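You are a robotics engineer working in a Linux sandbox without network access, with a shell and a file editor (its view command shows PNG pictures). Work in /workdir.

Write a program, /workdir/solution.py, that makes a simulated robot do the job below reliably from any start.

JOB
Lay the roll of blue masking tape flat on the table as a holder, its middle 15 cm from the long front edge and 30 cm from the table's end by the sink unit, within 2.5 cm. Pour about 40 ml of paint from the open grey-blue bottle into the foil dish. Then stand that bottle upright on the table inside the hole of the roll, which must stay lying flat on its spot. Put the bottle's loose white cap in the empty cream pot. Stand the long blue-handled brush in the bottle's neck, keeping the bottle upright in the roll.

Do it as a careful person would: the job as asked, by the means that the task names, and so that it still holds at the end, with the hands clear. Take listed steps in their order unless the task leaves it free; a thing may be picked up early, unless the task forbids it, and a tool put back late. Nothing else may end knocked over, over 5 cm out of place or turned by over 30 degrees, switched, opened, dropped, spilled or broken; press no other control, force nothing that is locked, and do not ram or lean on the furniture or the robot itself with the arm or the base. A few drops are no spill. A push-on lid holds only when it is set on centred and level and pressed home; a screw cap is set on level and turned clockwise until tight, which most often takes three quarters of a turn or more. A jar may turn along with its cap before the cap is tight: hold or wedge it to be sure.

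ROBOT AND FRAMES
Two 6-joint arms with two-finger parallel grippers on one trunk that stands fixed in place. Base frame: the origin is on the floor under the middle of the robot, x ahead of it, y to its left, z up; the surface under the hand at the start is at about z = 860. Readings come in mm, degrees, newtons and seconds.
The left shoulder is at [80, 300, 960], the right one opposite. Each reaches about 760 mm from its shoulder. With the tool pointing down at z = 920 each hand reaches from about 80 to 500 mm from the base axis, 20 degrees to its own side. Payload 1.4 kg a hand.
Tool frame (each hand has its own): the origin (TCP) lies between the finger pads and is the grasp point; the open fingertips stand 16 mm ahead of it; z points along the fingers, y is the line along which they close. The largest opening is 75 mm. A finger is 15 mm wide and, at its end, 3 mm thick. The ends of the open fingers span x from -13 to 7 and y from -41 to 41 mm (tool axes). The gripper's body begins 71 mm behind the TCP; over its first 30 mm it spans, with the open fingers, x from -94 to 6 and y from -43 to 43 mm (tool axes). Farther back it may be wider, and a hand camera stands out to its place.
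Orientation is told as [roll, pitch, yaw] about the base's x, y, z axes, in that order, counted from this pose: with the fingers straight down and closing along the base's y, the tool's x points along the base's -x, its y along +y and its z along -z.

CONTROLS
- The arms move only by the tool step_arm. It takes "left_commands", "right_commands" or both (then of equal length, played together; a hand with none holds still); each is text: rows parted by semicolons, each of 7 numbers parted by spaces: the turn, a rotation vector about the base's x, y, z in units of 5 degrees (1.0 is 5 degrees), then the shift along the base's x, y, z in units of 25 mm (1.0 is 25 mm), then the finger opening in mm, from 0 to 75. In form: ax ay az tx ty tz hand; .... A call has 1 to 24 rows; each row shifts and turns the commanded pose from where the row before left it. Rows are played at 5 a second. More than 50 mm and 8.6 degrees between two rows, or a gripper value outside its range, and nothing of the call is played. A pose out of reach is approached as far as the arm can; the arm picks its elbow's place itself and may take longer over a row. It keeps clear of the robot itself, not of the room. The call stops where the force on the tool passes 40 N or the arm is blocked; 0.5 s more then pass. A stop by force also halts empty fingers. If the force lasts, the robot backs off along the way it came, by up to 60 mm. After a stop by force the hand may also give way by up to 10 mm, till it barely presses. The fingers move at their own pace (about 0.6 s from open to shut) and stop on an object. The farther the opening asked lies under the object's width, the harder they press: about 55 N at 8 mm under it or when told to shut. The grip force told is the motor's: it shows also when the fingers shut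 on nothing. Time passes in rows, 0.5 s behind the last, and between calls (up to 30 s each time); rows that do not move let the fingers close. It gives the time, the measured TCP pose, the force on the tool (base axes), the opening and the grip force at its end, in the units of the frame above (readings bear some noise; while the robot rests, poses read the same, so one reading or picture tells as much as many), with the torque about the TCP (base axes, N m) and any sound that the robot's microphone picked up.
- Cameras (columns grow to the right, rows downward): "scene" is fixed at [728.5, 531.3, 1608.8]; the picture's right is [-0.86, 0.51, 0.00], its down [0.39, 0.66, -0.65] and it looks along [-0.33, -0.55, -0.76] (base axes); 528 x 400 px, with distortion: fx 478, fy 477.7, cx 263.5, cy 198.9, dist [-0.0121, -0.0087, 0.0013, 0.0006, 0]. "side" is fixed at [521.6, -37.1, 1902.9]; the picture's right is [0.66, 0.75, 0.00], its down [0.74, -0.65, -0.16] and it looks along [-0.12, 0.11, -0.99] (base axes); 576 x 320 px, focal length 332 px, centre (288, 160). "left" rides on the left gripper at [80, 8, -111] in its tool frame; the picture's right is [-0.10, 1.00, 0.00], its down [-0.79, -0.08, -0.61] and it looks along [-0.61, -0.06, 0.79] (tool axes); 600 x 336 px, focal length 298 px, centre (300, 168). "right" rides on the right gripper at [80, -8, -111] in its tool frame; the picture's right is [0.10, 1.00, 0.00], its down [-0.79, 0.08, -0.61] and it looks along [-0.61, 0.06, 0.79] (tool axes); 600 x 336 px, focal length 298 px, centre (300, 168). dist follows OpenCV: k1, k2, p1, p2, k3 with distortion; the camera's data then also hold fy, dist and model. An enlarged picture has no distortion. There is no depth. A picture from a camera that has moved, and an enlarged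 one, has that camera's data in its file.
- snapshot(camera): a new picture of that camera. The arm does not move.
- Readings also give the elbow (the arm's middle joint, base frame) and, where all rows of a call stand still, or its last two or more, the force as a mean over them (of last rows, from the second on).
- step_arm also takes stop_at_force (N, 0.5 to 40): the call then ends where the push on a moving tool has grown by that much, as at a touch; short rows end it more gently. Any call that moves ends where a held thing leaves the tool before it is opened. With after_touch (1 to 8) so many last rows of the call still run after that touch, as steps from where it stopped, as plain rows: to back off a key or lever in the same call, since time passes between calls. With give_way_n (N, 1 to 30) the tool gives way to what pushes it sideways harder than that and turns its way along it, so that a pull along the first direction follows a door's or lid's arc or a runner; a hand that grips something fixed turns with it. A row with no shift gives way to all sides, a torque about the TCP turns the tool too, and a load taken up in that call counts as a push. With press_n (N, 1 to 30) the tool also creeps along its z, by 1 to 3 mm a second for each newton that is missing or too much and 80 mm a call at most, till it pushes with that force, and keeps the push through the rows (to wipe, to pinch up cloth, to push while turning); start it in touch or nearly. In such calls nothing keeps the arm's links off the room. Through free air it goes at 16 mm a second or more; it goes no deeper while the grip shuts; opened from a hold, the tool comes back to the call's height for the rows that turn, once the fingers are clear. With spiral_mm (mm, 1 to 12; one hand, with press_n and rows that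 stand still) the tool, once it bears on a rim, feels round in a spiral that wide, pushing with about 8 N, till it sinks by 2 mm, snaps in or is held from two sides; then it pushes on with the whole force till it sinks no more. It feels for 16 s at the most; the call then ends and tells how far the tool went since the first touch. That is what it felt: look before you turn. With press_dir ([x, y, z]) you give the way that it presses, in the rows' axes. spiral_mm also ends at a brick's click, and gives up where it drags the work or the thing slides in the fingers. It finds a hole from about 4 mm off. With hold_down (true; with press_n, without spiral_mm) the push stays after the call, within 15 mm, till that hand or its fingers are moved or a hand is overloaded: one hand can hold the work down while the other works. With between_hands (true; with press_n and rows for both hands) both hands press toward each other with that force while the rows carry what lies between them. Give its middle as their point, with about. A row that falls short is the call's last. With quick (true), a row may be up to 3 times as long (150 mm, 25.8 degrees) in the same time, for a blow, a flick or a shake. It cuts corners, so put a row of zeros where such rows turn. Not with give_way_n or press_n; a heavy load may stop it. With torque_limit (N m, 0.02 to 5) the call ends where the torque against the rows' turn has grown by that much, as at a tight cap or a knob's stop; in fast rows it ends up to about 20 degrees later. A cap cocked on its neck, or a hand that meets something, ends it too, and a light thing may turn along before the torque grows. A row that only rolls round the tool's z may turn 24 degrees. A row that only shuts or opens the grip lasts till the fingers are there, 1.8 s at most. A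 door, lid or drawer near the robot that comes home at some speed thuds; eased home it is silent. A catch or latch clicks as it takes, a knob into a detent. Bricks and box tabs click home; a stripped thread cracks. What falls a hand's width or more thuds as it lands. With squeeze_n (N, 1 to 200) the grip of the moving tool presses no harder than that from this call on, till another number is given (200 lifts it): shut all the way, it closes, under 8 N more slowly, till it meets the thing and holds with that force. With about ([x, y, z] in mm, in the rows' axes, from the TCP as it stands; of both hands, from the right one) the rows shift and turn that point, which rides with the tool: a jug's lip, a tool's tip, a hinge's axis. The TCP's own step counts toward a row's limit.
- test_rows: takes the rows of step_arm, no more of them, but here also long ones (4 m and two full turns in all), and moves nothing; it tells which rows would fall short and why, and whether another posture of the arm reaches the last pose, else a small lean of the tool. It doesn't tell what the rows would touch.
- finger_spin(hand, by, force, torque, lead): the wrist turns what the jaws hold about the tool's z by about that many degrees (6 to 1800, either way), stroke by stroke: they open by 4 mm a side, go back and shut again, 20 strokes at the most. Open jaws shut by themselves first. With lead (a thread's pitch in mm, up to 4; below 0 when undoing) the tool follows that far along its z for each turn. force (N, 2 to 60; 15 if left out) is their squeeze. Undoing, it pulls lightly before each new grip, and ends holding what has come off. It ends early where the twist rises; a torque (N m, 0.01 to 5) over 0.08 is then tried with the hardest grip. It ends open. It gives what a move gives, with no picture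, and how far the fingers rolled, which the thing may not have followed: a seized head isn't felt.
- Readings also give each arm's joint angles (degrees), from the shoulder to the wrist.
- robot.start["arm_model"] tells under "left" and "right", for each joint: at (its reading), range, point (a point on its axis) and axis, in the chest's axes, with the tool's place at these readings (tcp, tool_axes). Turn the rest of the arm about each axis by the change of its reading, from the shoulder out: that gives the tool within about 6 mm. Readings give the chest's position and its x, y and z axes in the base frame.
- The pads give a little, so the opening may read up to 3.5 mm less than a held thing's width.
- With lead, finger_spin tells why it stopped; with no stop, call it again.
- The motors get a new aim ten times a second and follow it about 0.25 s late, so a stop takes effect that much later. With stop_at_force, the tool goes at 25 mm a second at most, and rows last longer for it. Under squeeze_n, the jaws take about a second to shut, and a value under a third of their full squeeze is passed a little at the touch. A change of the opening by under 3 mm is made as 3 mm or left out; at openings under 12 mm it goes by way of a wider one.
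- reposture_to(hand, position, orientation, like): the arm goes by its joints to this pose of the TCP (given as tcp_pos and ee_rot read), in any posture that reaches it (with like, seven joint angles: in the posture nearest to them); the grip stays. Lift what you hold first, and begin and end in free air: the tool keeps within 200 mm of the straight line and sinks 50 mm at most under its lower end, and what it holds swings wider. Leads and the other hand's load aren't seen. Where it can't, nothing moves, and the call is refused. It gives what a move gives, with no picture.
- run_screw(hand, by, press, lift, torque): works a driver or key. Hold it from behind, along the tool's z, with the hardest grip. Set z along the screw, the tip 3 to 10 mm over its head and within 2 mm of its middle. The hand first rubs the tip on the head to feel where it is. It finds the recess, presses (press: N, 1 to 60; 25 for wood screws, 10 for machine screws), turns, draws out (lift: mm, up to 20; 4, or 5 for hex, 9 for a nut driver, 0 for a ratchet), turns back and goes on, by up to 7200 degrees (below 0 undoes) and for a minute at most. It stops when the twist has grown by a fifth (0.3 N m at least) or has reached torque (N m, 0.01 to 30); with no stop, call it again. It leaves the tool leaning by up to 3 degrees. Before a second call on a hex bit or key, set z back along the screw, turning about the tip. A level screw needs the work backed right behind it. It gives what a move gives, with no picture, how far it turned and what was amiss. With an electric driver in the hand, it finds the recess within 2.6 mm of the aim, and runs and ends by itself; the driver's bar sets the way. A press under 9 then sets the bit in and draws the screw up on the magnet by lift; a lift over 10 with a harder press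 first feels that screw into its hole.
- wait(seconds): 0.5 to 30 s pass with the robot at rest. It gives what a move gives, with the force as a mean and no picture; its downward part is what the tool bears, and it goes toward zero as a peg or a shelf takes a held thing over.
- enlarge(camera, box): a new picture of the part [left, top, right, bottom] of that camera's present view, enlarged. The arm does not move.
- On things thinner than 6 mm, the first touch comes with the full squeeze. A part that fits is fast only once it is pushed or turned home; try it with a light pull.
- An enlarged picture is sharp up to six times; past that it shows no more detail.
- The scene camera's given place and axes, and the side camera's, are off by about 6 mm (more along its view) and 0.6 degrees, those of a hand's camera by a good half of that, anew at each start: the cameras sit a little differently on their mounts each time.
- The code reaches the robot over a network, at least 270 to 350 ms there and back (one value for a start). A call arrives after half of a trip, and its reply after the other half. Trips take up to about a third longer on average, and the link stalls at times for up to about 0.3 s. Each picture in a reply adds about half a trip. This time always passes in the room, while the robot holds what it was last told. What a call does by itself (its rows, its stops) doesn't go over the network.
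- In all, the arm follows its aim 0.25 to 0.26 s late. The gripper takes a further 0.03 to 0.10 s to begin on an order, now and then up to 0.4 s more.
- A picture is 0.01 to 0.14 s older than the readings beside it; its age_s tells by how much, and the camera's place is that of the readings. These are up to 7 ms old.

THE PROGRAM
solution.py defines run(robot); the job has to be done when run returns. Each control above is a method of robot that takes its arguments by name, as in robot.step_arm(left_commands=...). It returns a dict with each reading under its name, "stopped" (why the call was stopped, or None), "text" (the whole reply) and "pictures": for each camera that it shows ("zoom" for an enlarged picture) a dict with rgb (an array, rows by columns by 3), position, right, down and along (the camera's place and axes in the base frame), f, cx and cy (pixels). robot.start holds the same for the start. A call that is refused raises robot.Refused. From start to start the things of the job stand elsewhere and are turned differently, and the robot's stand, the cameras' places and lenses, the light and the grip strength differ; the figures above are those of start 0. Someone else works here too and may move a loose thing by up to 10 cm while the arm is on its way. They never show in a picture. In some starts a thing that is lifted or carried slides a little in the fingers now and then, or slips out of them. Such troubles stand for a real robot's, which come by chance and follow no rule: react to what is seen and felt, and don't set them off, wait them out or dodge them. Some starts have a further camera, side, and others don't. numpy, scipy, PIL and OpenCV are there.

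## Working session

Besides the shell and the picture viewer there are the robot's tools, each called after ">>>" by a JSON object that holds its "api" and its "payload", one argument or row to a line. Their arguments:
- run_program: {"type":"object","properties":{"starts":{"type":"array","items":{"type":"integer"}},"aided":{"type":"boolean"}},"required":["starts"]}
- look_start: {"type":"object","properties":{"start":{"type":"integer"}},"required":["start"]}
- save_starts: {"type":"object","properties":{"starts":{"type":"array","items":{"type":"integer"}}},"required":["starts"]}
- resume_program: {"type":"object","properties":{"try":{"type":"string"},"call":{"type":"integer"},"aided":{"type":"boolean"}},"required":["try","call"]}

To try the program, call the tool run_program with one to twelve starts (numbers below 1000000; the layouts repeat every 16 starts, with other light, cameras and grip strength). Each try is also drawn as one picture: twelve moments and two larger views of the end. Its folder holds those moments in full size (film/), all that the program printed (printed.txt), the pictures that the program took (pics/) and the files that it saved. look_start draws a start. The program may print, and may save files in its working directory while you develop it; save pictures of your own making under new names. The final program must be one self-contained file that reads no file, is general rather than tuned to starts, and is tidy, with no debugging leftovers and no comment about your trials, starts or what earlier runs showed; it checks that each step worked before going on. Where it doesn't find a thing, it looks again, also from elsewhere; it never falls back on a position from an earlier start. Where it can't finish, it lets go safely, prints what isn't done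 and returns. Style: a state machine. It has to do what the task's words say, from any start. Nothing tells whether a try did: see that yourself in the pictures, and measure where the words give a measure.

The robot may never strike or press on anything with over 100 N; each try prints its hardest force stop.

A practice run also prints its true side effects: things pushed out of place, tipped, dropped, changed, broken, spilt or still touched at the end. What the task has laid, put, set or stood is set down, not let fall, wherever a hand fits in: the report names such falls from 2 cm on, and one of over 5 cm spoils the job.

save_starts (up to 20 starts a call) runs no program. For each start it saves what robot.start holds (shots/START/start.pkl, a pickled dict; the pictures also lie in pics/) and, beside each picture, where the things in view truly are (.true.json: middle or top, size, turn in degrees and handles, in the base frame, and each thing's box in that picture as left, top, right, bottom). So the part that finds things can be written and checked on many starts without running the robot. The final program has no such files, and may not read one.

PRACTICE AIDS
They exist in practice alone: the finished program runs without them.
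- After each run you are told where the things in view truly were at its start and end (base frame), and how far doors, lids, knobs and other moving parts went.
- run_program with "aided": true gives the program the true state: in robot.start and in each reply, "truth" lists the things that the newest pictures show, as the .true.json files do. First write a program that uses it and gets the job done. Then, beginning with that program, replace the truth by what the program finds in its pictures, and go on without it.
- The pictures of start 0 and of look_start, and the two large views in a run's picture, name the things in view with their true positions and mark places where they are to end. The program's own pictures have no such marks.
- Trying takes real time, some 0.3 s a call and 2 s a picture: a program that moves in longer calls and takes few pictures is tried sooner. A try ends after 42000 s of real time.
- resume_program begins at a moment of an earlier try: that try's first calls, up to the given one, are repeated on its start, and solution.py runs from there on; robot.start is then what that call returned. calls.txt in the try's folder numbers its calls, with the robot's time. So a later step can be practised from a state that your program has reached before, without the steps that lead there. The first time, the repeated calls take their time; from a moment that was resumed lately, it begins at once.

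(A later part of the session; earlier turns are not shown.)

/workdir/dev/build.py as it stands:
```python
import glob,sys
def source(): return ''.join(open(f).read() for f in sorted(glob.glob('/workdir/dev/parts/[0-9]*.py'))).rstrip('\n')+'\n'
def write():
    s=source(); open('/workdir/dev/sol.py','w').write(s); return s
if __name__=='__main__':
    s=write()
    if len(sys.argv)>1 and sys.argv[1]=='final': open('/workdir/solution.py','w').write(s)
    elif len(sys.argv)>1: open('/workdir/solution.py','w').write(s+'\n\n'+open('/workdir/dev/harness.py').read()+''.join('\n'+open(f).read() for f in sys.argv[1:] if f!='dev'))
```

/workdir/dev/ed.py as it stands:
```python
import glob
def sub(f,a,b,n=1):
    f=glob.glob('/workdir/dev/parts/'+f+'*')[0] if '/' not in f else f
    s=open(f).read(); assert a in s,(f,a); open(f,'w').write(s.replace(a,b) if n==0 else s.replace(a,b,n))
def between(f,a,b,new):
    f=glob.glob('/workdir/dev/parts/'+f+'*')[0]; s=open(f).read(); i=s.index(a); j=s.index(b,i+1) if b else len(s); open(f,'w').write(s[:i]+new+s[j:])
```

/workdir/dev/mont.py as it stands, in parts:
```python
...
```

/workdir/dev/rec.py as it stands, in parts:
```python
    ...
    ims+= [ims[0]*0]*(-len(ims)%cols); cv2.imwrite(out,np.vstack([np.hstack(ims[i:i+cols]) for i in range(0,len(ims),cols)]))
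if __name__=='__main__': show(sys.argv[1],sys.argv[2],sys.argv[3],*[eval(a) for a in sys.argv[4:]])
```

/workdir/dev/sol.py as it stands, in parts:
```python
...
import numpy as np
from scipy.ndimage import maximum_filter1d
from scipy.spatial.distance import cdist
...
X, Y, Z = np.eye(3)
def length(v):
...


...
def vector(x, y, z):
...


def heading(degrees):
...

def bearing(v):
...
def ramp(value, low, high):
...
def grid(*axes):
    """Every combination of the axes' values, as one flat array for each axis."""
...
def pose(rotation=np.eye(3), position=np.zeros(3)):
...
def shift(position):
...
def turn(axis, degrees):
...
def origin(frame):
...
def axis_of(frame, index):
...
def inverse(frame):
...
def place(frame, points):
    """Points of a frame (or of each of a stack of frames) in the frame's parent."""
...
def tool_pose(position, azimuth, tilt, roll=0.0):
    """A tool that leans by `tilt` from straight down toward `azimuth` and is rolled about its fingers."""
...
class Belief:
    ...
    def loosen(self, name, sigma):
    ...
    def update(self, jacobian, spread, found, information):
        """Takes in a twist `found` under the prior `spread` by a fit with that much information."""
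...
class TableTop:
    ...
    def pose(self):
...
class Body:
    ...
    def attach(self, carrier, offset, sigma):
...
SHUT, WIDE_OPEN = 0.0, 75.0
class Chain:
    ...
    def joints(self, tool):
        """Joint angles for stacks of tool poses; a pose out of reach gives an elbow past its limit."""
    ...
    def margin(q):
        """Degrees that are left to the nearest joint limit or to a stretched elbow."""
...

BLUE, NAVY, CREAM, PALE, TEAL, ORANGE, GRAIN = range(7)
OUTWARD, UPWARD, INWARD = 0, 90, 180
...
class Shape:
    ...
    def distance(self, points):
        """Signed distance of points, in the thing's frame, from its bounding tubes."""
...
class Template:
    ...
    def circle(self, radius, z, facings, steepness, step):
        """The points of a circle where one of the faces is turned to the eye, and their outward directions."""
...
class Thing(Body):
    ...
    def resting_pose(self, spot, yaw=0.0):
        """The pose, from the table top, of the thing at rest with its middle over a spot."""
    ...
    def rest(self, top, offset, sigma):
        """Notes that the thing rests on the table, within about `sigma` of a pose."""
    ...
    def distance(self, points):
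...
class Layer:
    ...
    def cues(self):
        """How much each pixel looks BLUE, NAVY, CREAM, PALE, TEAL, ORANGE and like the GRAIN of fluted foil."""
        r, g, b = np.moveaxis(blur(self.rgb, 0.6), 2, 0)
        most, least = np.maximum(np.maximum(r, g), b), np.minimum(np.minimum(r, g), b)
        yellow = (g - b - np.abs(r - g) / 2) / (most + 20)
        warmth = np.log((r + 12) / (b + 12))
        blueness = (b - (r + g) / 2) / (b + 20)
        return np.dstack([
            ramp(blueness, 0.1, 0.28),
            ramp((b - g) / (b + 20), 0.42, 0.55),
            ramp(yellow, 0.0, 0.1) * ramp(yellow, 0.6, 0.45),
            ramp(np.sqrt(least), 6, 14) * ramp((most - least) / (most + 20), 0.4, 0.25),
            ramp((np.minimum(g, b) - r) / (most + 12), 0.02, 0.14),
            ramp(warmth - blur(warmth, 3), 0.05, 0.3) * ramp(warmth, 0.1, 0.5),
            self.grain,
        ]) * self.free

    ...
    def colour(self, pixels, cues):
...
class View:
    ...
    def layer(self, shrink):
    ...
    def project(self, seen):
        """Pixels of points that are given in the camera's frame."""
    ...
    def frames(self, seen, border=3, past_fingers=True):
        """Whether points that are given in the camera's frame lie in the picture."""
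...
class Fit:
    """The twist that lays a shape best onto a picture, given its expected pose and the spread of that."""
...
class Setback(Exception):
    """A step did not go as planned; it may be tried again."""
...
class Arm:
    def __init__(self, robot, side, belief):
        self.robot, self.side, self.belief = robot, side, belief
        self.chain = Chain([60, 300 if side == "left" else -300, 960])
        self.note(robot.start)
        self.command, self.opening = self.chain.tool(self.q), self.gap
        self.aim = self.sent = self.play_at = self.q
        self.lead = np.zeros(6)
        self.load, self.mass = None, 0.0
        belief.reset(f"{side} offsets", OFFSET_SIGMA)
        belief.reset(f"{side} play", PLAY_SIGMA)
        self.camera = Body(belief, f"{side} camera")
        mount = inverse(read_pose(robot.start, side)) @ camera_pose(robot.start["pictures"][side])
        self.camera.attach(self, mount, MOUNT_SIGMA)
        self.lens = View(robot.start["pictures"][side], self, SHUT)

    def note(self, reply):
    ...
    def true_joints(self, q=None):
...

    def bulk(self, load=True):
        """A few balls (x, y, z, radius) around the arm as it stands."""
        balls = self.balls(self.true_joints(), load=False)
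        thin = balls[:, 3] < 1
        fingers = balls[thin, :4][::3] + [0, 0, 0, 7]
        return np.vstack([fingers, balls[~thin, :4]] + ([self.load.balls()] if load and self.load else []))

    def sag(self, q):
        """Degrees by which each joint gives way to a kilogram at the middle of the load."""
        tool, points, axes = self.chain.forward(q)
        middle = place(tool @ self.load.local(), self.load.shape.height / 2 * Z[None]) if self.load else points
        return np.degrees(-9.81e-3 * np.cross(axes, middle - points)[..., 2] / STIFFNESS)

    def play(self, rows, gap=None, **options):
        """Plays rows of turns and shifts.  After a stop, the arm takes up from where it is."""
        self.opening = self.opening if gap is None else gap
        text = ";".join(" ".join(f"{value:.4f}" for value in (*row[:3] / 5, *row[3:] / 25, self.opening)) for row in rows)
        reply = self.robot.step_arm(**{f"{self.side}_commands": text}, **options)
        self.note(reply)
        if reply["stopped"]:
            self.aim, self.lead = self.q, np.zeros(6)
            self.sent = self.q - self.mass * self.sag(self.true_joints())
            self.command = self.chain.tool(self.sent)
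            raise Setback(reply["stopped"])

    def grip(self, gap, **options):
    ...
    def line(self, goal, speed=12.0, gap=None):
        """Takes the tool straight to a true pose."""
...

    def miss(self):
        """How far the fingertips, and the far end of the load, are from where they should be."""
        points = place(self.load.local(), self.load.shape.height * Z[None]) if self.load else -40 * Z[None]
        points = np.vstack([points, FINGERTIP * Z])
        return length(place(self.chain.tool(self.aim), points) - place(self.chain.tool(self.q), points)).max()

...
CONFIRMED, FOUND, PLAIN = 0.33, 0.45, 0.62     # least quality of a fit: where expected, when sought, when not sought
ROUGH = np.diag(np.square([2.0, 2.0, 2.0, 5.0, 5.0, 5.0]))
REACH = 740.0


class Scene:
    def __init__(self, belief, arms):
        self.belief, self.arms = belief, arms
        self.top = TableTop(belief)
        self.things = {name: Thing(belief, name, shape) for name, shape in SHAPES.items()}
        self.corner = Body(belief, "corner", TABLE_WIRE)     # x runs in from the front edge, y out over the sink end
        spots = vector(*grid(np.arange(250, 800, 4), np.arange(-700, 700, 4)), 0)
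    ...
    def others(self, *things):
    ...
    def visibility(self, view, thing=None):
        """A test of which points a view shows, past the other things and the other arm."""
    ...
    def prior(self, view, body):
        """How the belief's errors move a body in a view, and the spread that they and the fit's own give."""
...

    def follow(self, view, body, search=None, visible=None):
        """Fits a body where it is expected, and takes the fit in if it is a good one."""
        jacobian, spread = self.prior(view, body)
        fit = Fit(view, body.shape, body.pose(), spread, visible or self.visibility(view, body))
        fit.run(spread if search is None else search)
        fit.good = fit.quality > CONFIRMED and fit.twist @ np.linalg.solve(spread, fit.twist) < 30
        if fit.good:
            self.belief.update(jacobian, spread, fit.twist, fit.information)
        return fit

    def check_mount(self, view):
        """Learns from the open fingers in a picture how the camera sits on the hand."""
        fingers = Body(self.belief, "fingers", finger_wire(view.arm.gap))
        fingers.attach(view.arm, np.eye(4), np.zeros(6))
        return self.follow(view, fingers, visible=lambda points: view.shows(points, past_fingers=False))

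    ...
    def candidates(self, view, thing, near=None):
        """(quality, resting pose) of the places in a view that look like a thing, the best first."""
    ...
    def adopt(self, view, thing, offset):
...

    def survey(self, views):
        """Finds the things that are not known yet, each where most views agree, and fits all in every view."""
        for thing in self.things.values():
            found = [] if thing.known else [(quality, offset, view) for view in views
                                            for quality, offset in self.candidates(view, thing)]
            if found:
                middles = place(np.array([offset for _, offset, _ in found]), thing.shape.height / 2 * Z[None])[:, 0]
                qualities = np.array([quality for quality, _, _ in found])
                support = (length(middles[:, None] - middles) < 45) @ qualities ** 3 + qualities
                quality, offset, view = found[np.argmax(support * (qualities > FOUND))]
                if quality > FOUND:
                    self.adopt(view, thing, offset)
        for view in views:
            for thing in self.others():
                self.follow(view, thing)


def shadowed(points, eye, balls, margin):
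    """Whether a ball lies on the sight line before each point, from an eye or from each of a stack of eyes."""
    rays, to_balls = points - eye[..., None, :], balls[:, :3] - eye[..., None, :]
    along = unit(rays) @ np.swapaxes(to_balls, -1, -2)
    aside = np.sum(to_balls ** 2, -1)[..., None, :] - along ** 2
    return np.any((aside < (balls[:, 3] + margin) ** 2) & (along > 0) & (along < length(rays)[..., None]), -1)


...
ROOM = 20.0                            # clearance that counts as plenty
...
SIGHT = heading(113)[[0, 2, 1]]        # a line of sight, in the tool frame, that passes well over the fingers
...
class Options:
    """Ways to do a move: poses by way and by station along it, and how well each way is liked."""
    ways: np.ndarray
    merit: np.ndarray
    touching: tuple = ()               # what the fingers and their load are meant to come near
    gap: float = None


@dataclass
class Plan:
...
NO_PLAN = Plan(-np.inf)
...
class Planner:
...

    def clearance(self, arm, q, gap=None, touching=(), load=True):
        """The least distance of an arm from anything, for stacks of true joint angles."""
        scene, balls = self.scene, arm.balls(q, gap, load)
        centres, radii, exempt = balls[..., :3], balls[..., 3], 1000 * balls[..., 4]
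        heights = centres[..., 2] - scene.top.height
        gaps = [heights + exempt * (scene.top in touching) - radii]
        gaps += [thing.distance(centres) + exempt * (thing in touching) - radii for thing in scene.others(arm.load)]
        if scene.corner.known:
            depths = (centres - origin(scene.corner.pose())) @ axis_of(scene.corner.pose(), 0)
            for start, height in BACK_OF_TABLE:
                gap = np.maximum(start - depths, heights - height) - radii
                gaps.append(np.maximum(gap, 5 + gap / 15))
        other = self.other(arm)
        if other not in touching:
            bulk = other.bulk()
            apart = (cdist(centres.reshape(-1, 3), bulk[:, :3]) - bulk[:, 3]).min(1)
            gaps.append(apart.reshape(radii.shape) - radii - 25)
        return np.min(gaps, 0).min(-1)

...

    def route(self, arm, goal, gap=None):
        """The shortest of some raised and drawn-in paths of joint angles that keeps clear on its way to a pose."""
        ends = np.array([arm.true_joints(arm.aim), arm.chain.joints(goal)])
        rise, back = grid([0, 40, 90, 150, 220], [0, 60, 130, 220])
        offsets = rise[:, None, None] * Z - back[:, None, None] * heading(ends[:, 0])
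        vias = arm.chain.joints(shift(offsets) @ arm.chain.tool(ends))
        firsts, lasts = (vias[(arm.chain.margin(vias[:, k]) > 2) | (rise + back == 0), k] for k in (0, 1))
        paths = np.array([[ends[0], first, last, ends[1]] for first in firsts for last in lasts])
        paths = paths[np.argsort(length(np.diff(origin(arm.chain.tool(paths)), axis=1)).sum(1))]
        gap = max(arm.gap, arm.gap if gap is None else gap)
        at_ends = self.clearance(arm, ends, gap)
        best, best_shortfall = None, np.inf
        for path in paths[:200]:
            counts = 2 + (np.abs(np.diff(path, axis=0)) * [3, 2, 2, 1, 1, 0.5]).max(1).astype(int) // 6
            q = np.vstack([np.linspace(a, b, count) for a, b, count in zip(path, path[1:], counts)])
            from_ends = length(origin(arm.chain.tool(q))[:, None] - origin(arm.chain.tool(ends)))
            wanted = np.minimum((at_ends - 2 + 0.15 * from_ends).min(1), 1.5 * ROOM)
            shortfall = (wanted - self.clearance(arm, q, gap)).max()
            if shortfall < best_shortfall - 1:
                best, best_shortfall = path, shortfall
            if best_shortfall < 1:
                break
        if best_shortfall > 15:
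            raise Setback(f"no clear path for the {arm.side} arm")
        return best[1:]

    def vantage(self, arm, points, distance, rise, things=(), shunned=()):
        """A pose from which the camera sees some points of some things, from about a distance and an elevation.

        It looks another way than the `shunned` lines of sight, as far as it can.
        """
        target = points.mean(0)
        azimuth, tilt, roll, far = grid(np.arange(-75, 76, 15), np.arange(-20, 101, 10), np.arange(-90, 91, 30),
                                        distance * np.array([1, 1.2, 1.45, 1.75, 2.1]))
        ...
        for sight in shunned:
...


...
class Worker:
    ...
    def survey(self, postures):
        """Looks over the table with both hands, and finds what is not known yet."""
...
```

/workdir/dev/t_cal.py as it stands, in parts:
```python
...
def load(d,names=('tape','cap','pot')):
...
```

View /workdir/dev/m1.png

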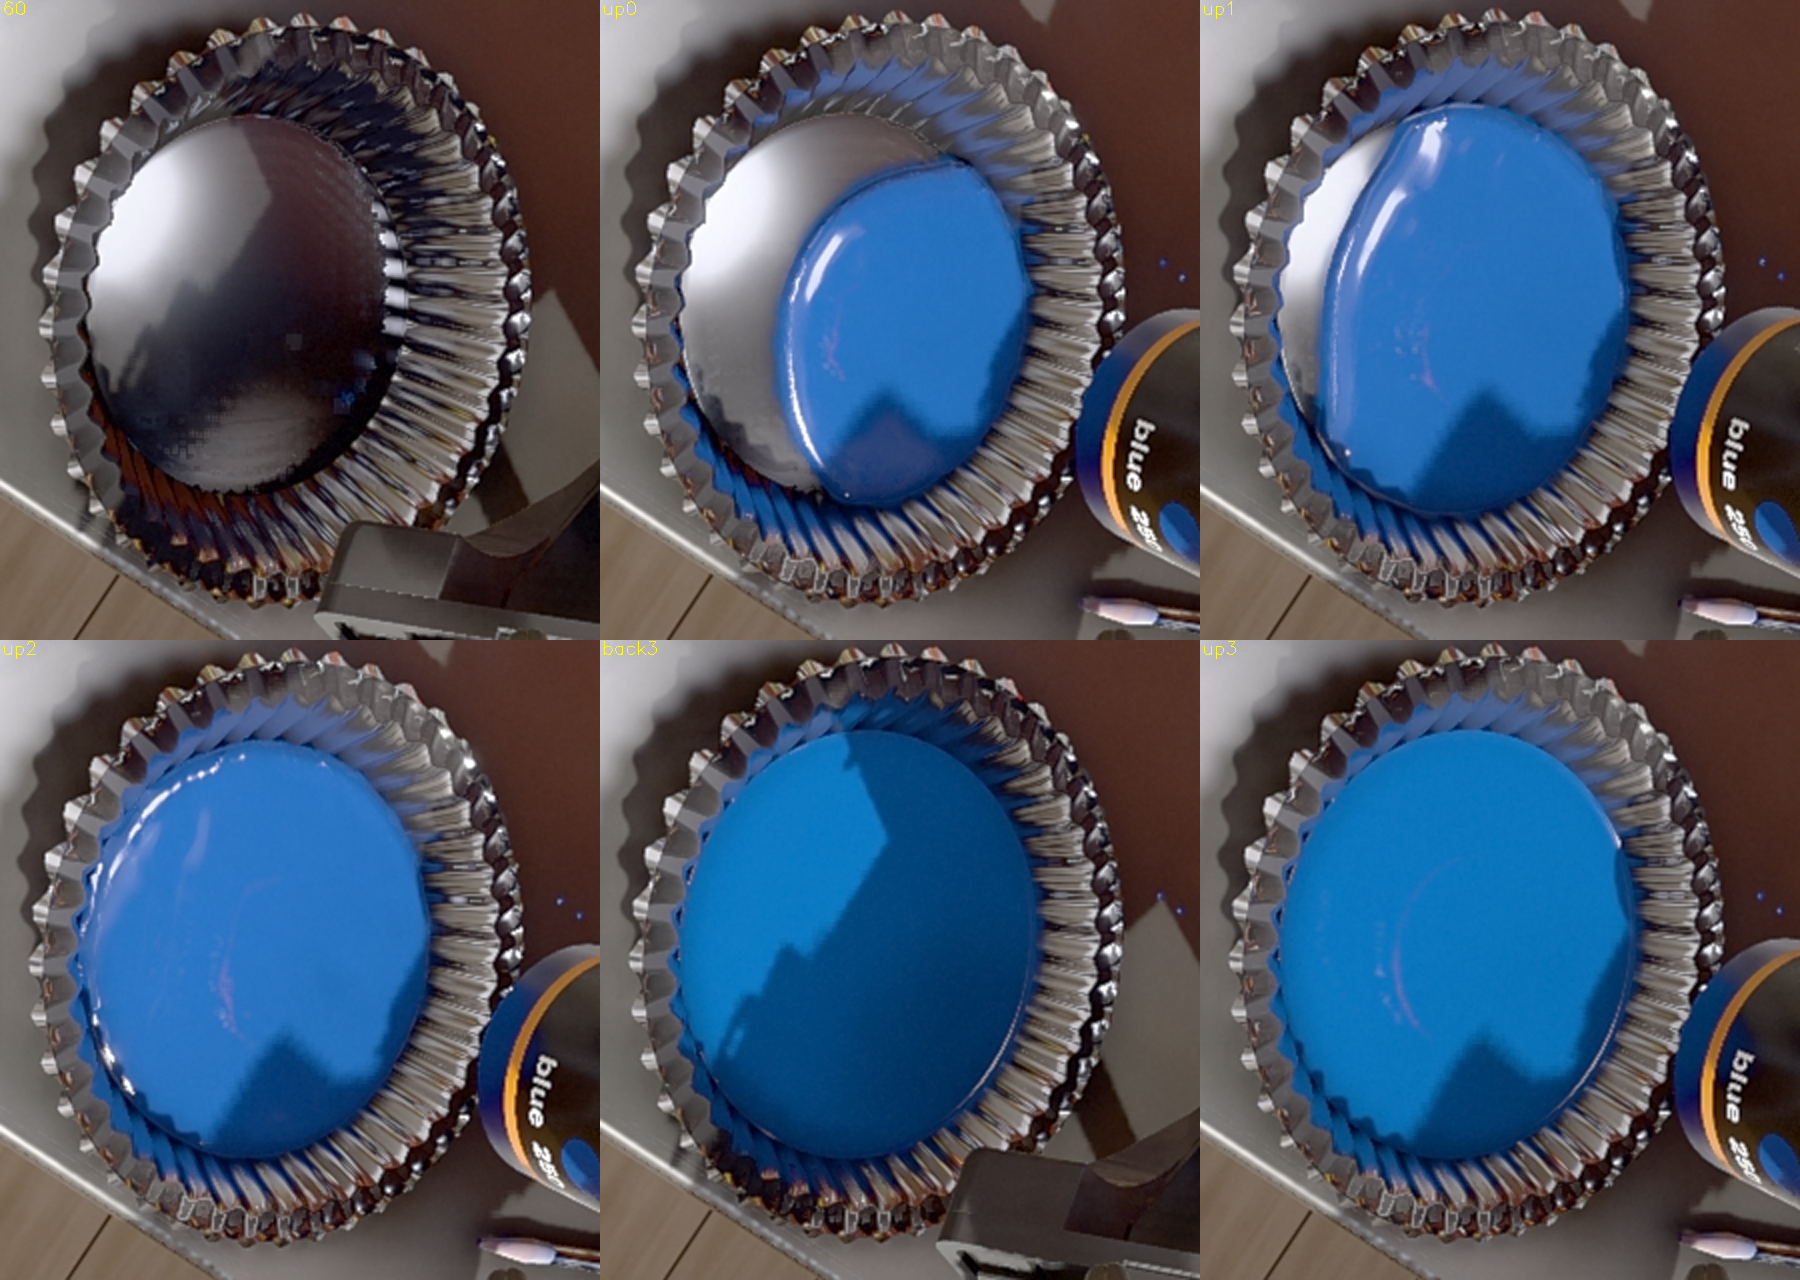

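```bash
cd /workdir/dev; cat > t_level.py <<'E'
from dbg import *
def rect(r,z,S=5,H=70):
    g=np.arange(-H,H,1/S); P=vector(g[None,:],-g[:,None],z); Pw=place(r['dish'],P.reshape(-1,3)); s=place(inverse(r['cam']),Pw); u=(r['c']+r['f']*s[:,:2]/s[:,2:]).reshape(len(g),len(g),2).astype(np.float32)
    return cv2.remap(np.ascontiguousarray(r['rgb'][...,::-1]),u,None,cv2.INTER_CUBIC)
from scipy.optimize import least_squares
def circ(im,c0,r0,angs,S=5,H=70,w=3.5):
    lab=cv2.GaussianBlur(cv2.cvtColor(im,cv2.COLOR_BGR2Lab).astype(np.float32),(0,0),1.5); c=np.array(c0,float); r=r0
    for it in range(4):
        rs=r+np.arange(-w,w,.1)/(1+it*.4); pts=[]
        for a in angs:
            P=c+rs[:,None]*heading(a)[:2]; u=np.c_[(P[:,0]+H)*S,(H-P[:,1])*S].astype(np.float32)
            v=cv2.remap(lab,u[None],None,cv2.INTER_LINEAR)[0]; d=np.linalg.norm(v[4:]-v[:-4],axis=1); pts.append(P[2+d.argmax()])
        pts=np.array(pts); f=least_squares(lambda p:np.linalg.norm(pts-p[:2],axis=1)-p[2],[*c,r],loss='cauchy',f_scale=.3); c,r=f.x[:2],f.x[2]
    return c,r,pts
def drawc(im,c,r,col,pts=None,S=5,H=70):
    for a in range(0,360,6): p=c+r*heading(a)[:2]; cv2.circle(im,(int((p[0]+H)*S),int((H-p[1])*S)),1,col,-1)
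if __name__=='__main__':
  ims=[]
  for run,tags in (('012_start5',('60','up1','up3')),('016_start3',('up_b','up0','up2'))):
    R=pickle.load(open(f'/workdir/runs/{run}/rec.pkl','rb')); D={r['tag']:r for r in R if r['k']=='d'}
    for i,tag in enumerate(tags):
        r=D[tag]; z=0.5 if i==0 else 7; im=rect(r,z); eye=origin(inverse(r['dish'])@r['cam']); az=bearing(-eye)
        c,rad,pts=circ(im,[0,0],41.5 if i==0 else 46,az+np.arange(-125,126,3.))
        print(run,tag,'eye',eye.round(),'c',c,'r',round(rad,2),'along',round(c@heading(az)[:2],2),'tan',round(length(eye[:2])/eye[2],3))
        im=(255*(im/255.)**.7).astype(np.uint8); drawc(im,c,rad,(0,255,0)); cv2.putText(im,tag,(2,14),0,.6,(0,255,255),1); ims.append(cv2.resize(im,(600,600)))
  cv2.imwrite('m1.png',np.vstack([np.hstack(ims[:3]),np.hstack(ims[3:])]))
E
python t_level.py
```

```text
012_start5 60 eye [182. -67. 293.] c [-0.05  2.04] r 41.35 along 0.75 tan 0.661
012_start5 up1 eye [181. -66. 292.] c [-0.52  2.41] r 45.69 along 1.32 tan 0.661
012_start5 up3 eye [181. -66. 292.] c [-1.63  1.21] r 46.95 along 1.95 tan 0.661
016_start3 up_b eye [202. -76. 228.] c [-0.18  0.55] r 42.49 along 0.36 tan 0.947
016_start3 up0 eye [202. -75. 227.] c [-4.7   1.48] r 48.06 along 4.93 tan 0.95
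016_start3 up2 eye [202. -74. 226.] c [ 1.06 -0.29] r 51.62 along -1.1 tan 0.954
```

View /workdir/dev/m1.png

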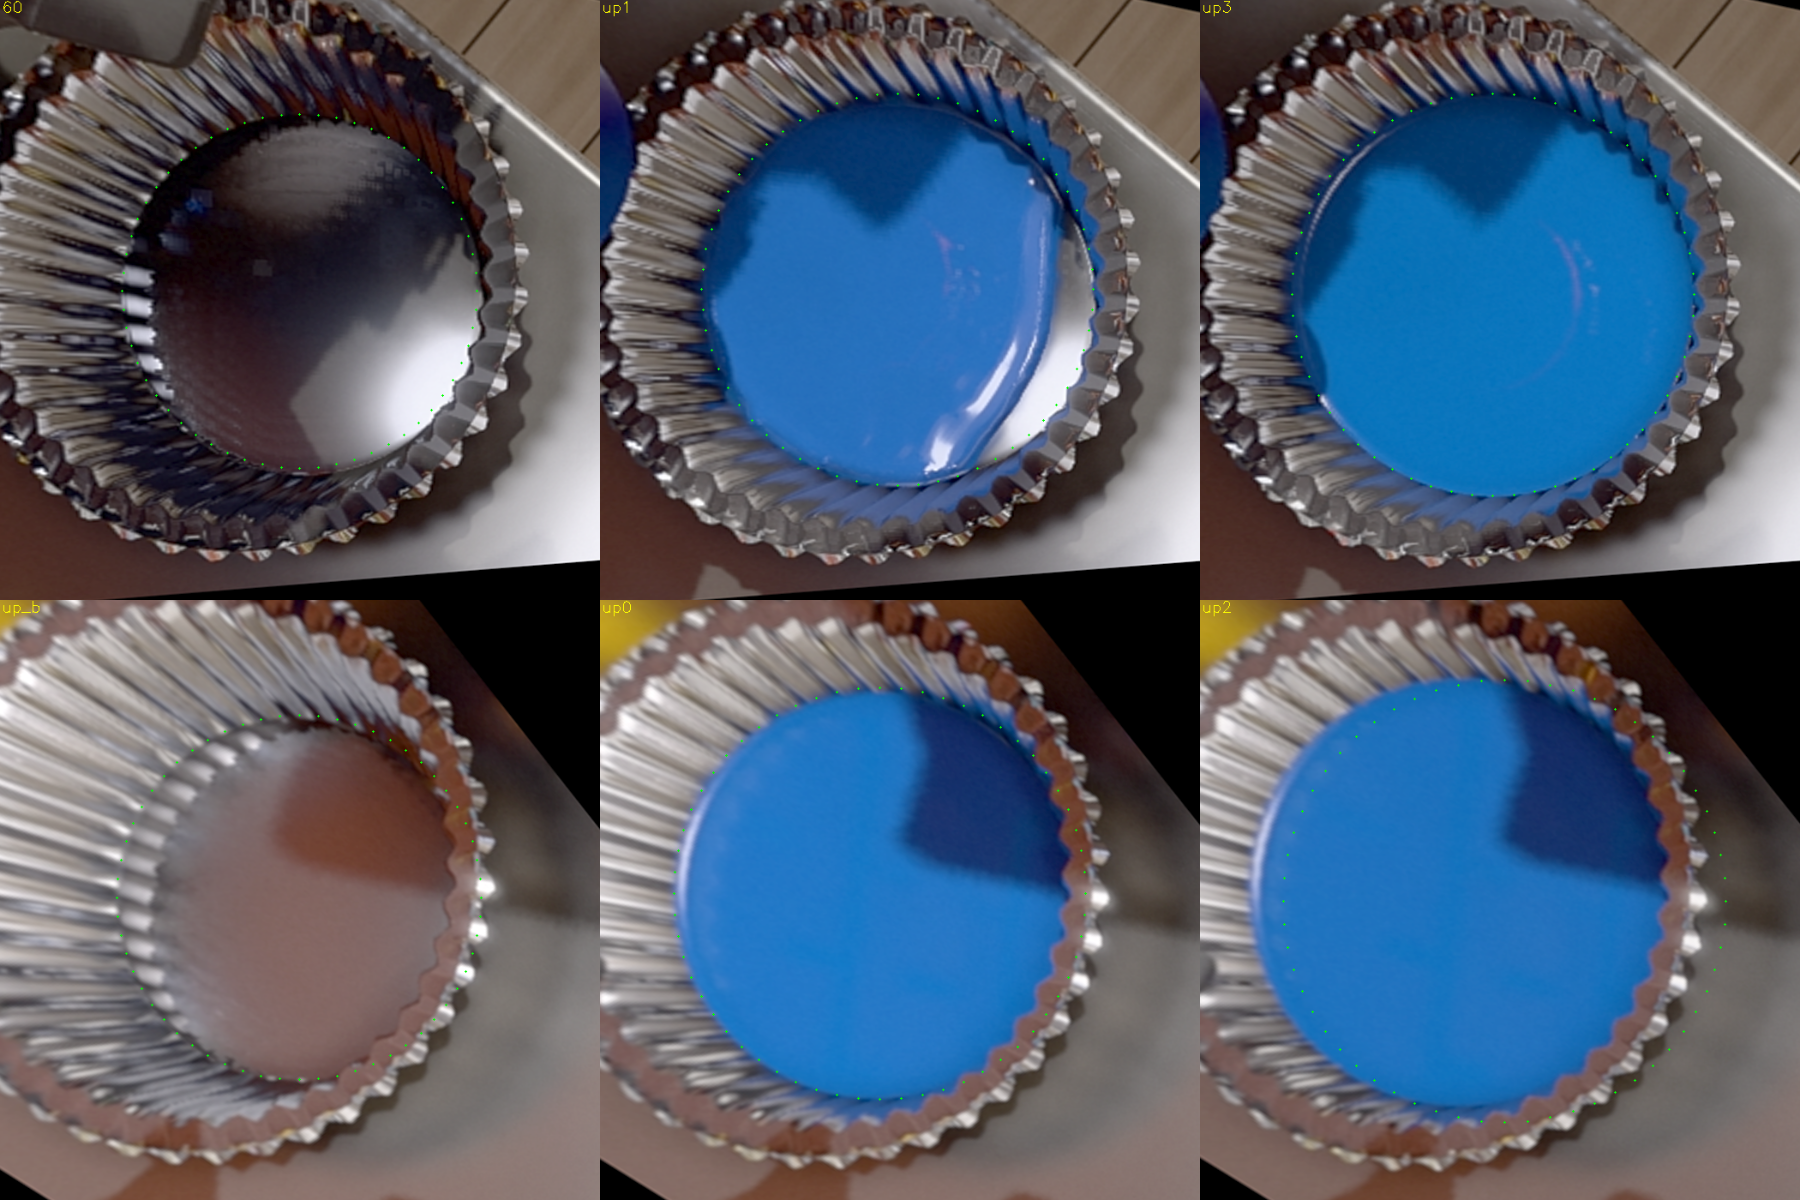

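```bash
cd /workdir/dev
cp -r parts parts_ctx2
python - <<'E'
from ed import *
# ---------------- arm
sub('55','''        self.load, self.mass = None, 0.0
''','''        self.load, self.mass = None, 0.0
        self.way_out = []     # the poses that lead out of a tight place, the nearest last
''')
between('55','    def bulk(self','    def sag(','''    def bulk(self, postures=None, load=True):
        """Fewer balls (x, y, z, radius) around the arm: as it stands, or in each of some true postures."""
        balls = self.balls(self.true_joints() if postures is None else postures, load=load).reshape(-1, 5)
        thin = balls[:, 3] < 1
        return np.vstack([balls[thin, :4][::3] + [0, 0, 0, 7], balls[~thin, :4]])

''')
sub('55','''        reply = self.robot.step_arm(**{f"{self.side}_commands": text}, **options)
        self.note(reply)
        if reply["stopped"]:
''','''        try:
            reply = self.robot.step_arm(**{f"{self.side}_commands": text}, **options)
        except self.robot.Refused as refusal:
            raise Setback(refusal) from refusal
        self.note(reply)
        if reply["stopped"]:
            self.mass *= "left the tool" not in reply["stopped"]
''')
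sub('55','''    def miss(self):''','''    def back_out(self):
        while self.way_out:
            self.line(self.way_out.pop())

    def miss(self):''')
# ---------------- vision
sub('40','BLUE, NAVY, CREAM, PALE, TEAL, ORANGE, GRAIN = range(7)','BLUE, NAVY, CREAM, PALE, TEAL, ORANGE, PAINT, GRAIN = range(8)')
sub('50','''"""How much each pixel looks BLUE, NAVY, CREAM, PALE, TEAL, ORANGE and like the GRAIN of fluted foil."""''','''"""How much each pixel looks BLUE, NAVY, CREAM, PALE, TEAL, ORANGE, like PAINT and like the foil's GRAIN."""''')
sub('50','''            self.grain,
''','''            ramp(blueness, 0.25, 0.45),
            self.grain,
''')
# ---------------- scene
sub('10','from scipy.ndimage import maximum_filter1d','from scipy.ndimage import binary_opening, distance_transform_edt, maximum_filter1d')
between('60','    def follow(self','    def check_mount','''    def follow(self, view, body, search=None, visible=None, slack=np.zeros(6)):
        """Fits a body where it is expected, give or take some slack, and takes the fit in if it is a good one."""
        jacobian, spread = self.prior(view, body)
        spread += np.diag(np.square(slack))
        fit = Fit(view, body.shape, body.pose(), spread, visible or self.visibility(view, body))
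        fit.run(spread if search is None else search)
        fit.good = fit.quality > CONFIRMED and fit.twist @ np.linalg.solve(spread, fit.twist) < 30
        if fit.good:
            self.belief.loosen(body.name, slack)
            self.belief.update(jacobian, spread, fit.twist, fit.information)
        return fit

''')
between('60','    def survey(self','def shadowed','''    def survey(self, views, sought):
        """Places some things where most views agree on them, and fits all in every view.  Gives those placed."""
        placed = []
        for thing in sought:
            found = [(quality, offset, view) for view in views for quality, offset in self.candidates(view, thing)]
            if found:
                middles = place(np.array([offset for _, offset, _ in found]), thing.shape.height / 2 * Z[None])[:, 0]
                qualities = np.array([quality for quality, _, _ in found])
                support = (length(middles[:, None] - middles) < 45) @ qualities ** 3 + qualities
                quality, offset, view = found[np.argmax(support * (qualities > FOUND))]
                if quality > FOUND:
                    self.adopt(view, thing, offset)
                    placed.append(thing)
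        for view in views:
            for thing in self.others():
                self.follow(view, thing)
        return placed

    def let_fall(self, thing, sigma):
        """Takes it that a thing which has left a hand rests right under it: on the table, or in what it is meant for."""
        offset = thing.resting_pose(thing.middle, bearing(axis_of(thing.pose(), 2)))
        thing.rest(self.top, offset, sigma)
        if thing.name in BERTHS:
            vessel, offset, sigma = BERTHS[thing.name]
            if self.things[vessel].distance(thing.middle) < 0:
                thing.attach(self.things[vessel], offset, sigma)

    def paint(self, view):
        """The millilitres of paint in the dish, by the floor that they cover, and the share of that floor in view."""
        dish = self.things["dish"]
        points, eye = place(dish.pose(), POOL_GRID), origin(inverse(dish.pose()) @ view.pose())
        at_rim = POOL_GRID + (eye - POOL_GRID) * (dish.shape.height - POOL_GRID[..., 2:]) / (eye - POOL_GRID)[..., 2:]
        floor = length(POOL_GRID[..., :2]) < POOL_RADIUS
        shown = self.visibility(view, dish)(points.reshape(-1, 3)).reshape(floor.shape)
        shown &= floor & (length(at_rim[..., :2]) < dish.shape.radius - 6)
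        painted = view.layer(1).colour(view.project(place(inverse(view.pose()), points)), PAINT) > 0.5
        nearest_shown = distance_transform_edt(~shown, return_distances=False, return_indices=True)
        painted = binary_opening(painted[tuple(nearest_shown)] & floor, np.ones((4, 4)))
        pool = np.zeros(floor.shape, np.uint8)
        if painted.any():
            patches = cv2.findContours(painted.astype(np.uint8), cv2.RETR_EXTERNAL, cv2.CHAIN_APPROX_NONE)[0]
            cv2.fillConvexPoly(pool, cv2.convexHull(max(patches, key=cv2.contourArea)), 1)
        return pool[floor].mean() * np.pi * POOL_RADIUS ** 2 * POOL_DEPTH / 1000, shown[floor].mean()


''')
sub('60','''REACH = 740.0
''','''REACH = 740.0

# Where a thing rests in the vessel that it is meant for, and how surely.
BERTHS = {"cap": ("pot", shift(4 * Z), [0, 0, 0, 8, 8, 1]),
          "brush": ("bottle", shift(229 * Z) @ turn(X, 180.0), [6, 6, 0, 12, 12, 4])}

POOL_RADIUS, POOL_DEPTH = 44.0, 6.8      # the thick paint stands this deep while it spreads over the dish's floor
POOL_GRID = vector(*np.meshgrid(*2 * [np.linspace(-POOL_RADIUS, POOL_RADIUS, 60)]), 0.75 * POOL_DEPTH)
''')
# ---------------- planner
sub('65','''    gap: float = None
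''','''    gap: float = None
    swept: np.ndarray = None           # balls that the other arm is going to pass through
''')
sub('65','def clearance(self, arm, q, gap=None, touching=(), load=True):','def clearance(self, arm, q, gap=None, touching=(), swept=None):')
sub('65','arm.balls(q, gap, load)','arm.balls(q, gap)')
between('65','        other = self.other(arm)\n        if other not in','    def route','''        bulk = self.other(arm).bulk() if swept is None else swept
        apart = (cdist(centres.reshape(-1, 3), bulk[:, :3]) - bulk[:, 3]).min(1)
        gaps.append(apart.reshape(radii.shape) - radii - 25)
        return np.min(gaps, 0).min(-1)

    @staticmethod
    def hopes(arm, options):
        """The joint angles of each way, and its merit less what it lacks in joint travel to spare."""
        q = arm.chain.joints(options.ways)
        margins = arm.chain.margin(q).min(-1)
        strain = np.abs(q[..., 4:] - [90, 0]).sum(-1).max(-1)
        return q, np.where(margins > 2.5, options.merit - 1.5 * np.maximum(10 - margins, 0) - 0.03 * strain, -np.inf)

    def choose(self, arm, options):
        """The way of the tool with the best sum of merit, joint travel to spare and clearance."""
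        q, hopes = self.hopes(arm, options)
        order, best = np.argsort(-hopes)[:np.isfinite(hopes).sum()], NO_PLAN
        for batch in np.array_split(order, len(order) // 20 + 1)[:25]:
            if not len(batch) or best.score >= hopes[batch[0]]:
                break
            rooms = self.clearance(arm, q[batch], options.gap, options.touching, options.swept).min(-1)
            scores = np.where(rooms > 1, hopes[batch] - 40 * ramp(rooms, ROOM, 0) ** 2, -np.inf)
            if scores.max() > best.score:
                best = Plan(scores.max(), batch[scores.argmax()], options.ways[batch[scores.argmax()]])
        return best

''')
between('65','    def vantage',None,'''    def vantage(self, arm, points, things, distance, rise, shunned=(), beside=()):
        """A pose from which the camera sees some points of some things, from about a distance and an elevation.

        It looks another way than the `shunned` lines of sight, as far as it can.  It keeps clear of the other
        arm, also in the poses `beside`, and sees past it in those.
        """
        other, target = self.other(arm), points.mean(0)
        postures = np.vstack([other.true_joints(), other.chain.joints(np.reshape(beside, (-1, 4, 4)))])
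        azimuth, tilt, roll, far = grid(np.arange(-75, 76, 15), np.arange(-20, 101, 10), np.arange(-90, 91, 30),
                                        distance * np.array([1, 1.2, 1.45, 1.75, 2.1]))
        turned = tool_pose(np.zeros(3), bearing(target - arm.chain.root) + azimuth, tilt, roll)
        sights = turned[:, :3, :3] @ SIGHT
        eyes = target - far[:, None] * sights
        tools = shift(eyes) @ turned @ shift(-origin(arm.camera.offset))
        merit = -0.6 * np.abs(np.degrees(np.arcsin(-sights[:, 2])) - rise) - 30 * np.log(far / distance)
        for sight in shunned:
            merit += 0.6 * np.minimum(np.degrees(np.arccos(np.clip(sights @ sight, -1, 1))), 60)
        keep = arm.chain.margin(arm.chain.joints(tools)) > 3
        blockers = [other.bulk(postures[-4:], load=other.load not in things)]
        blockers += [thing.balls() for thing in self.scene.others(other.load, *things)]
        framed = arm.lens.frames(place(inverse(tools[keep] @ arm.camera.offset), points), border=15)
        hidden = np.any([shadowed(points, eyes[keep], balls, 4) for balls in blockers], 0)
        merit = merit[keep] + 90 * (framed & ~hidden).mean(1)
        return self.choose(arm, Options(tools[keep, None], merit, gap=SHUT, swept=other.bulk(postures)))


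''')
E
grep -n "def to_pick" -A8 parts/70_grips.py | head -3
```

```text
57:def to_pick(scene, thing, opening, grip):
58-    """Stations: well before the thing, just before it, at it, and lifted."""
59-    tools, merit = at_rest(thing, thing.pose()[None], grip)
```

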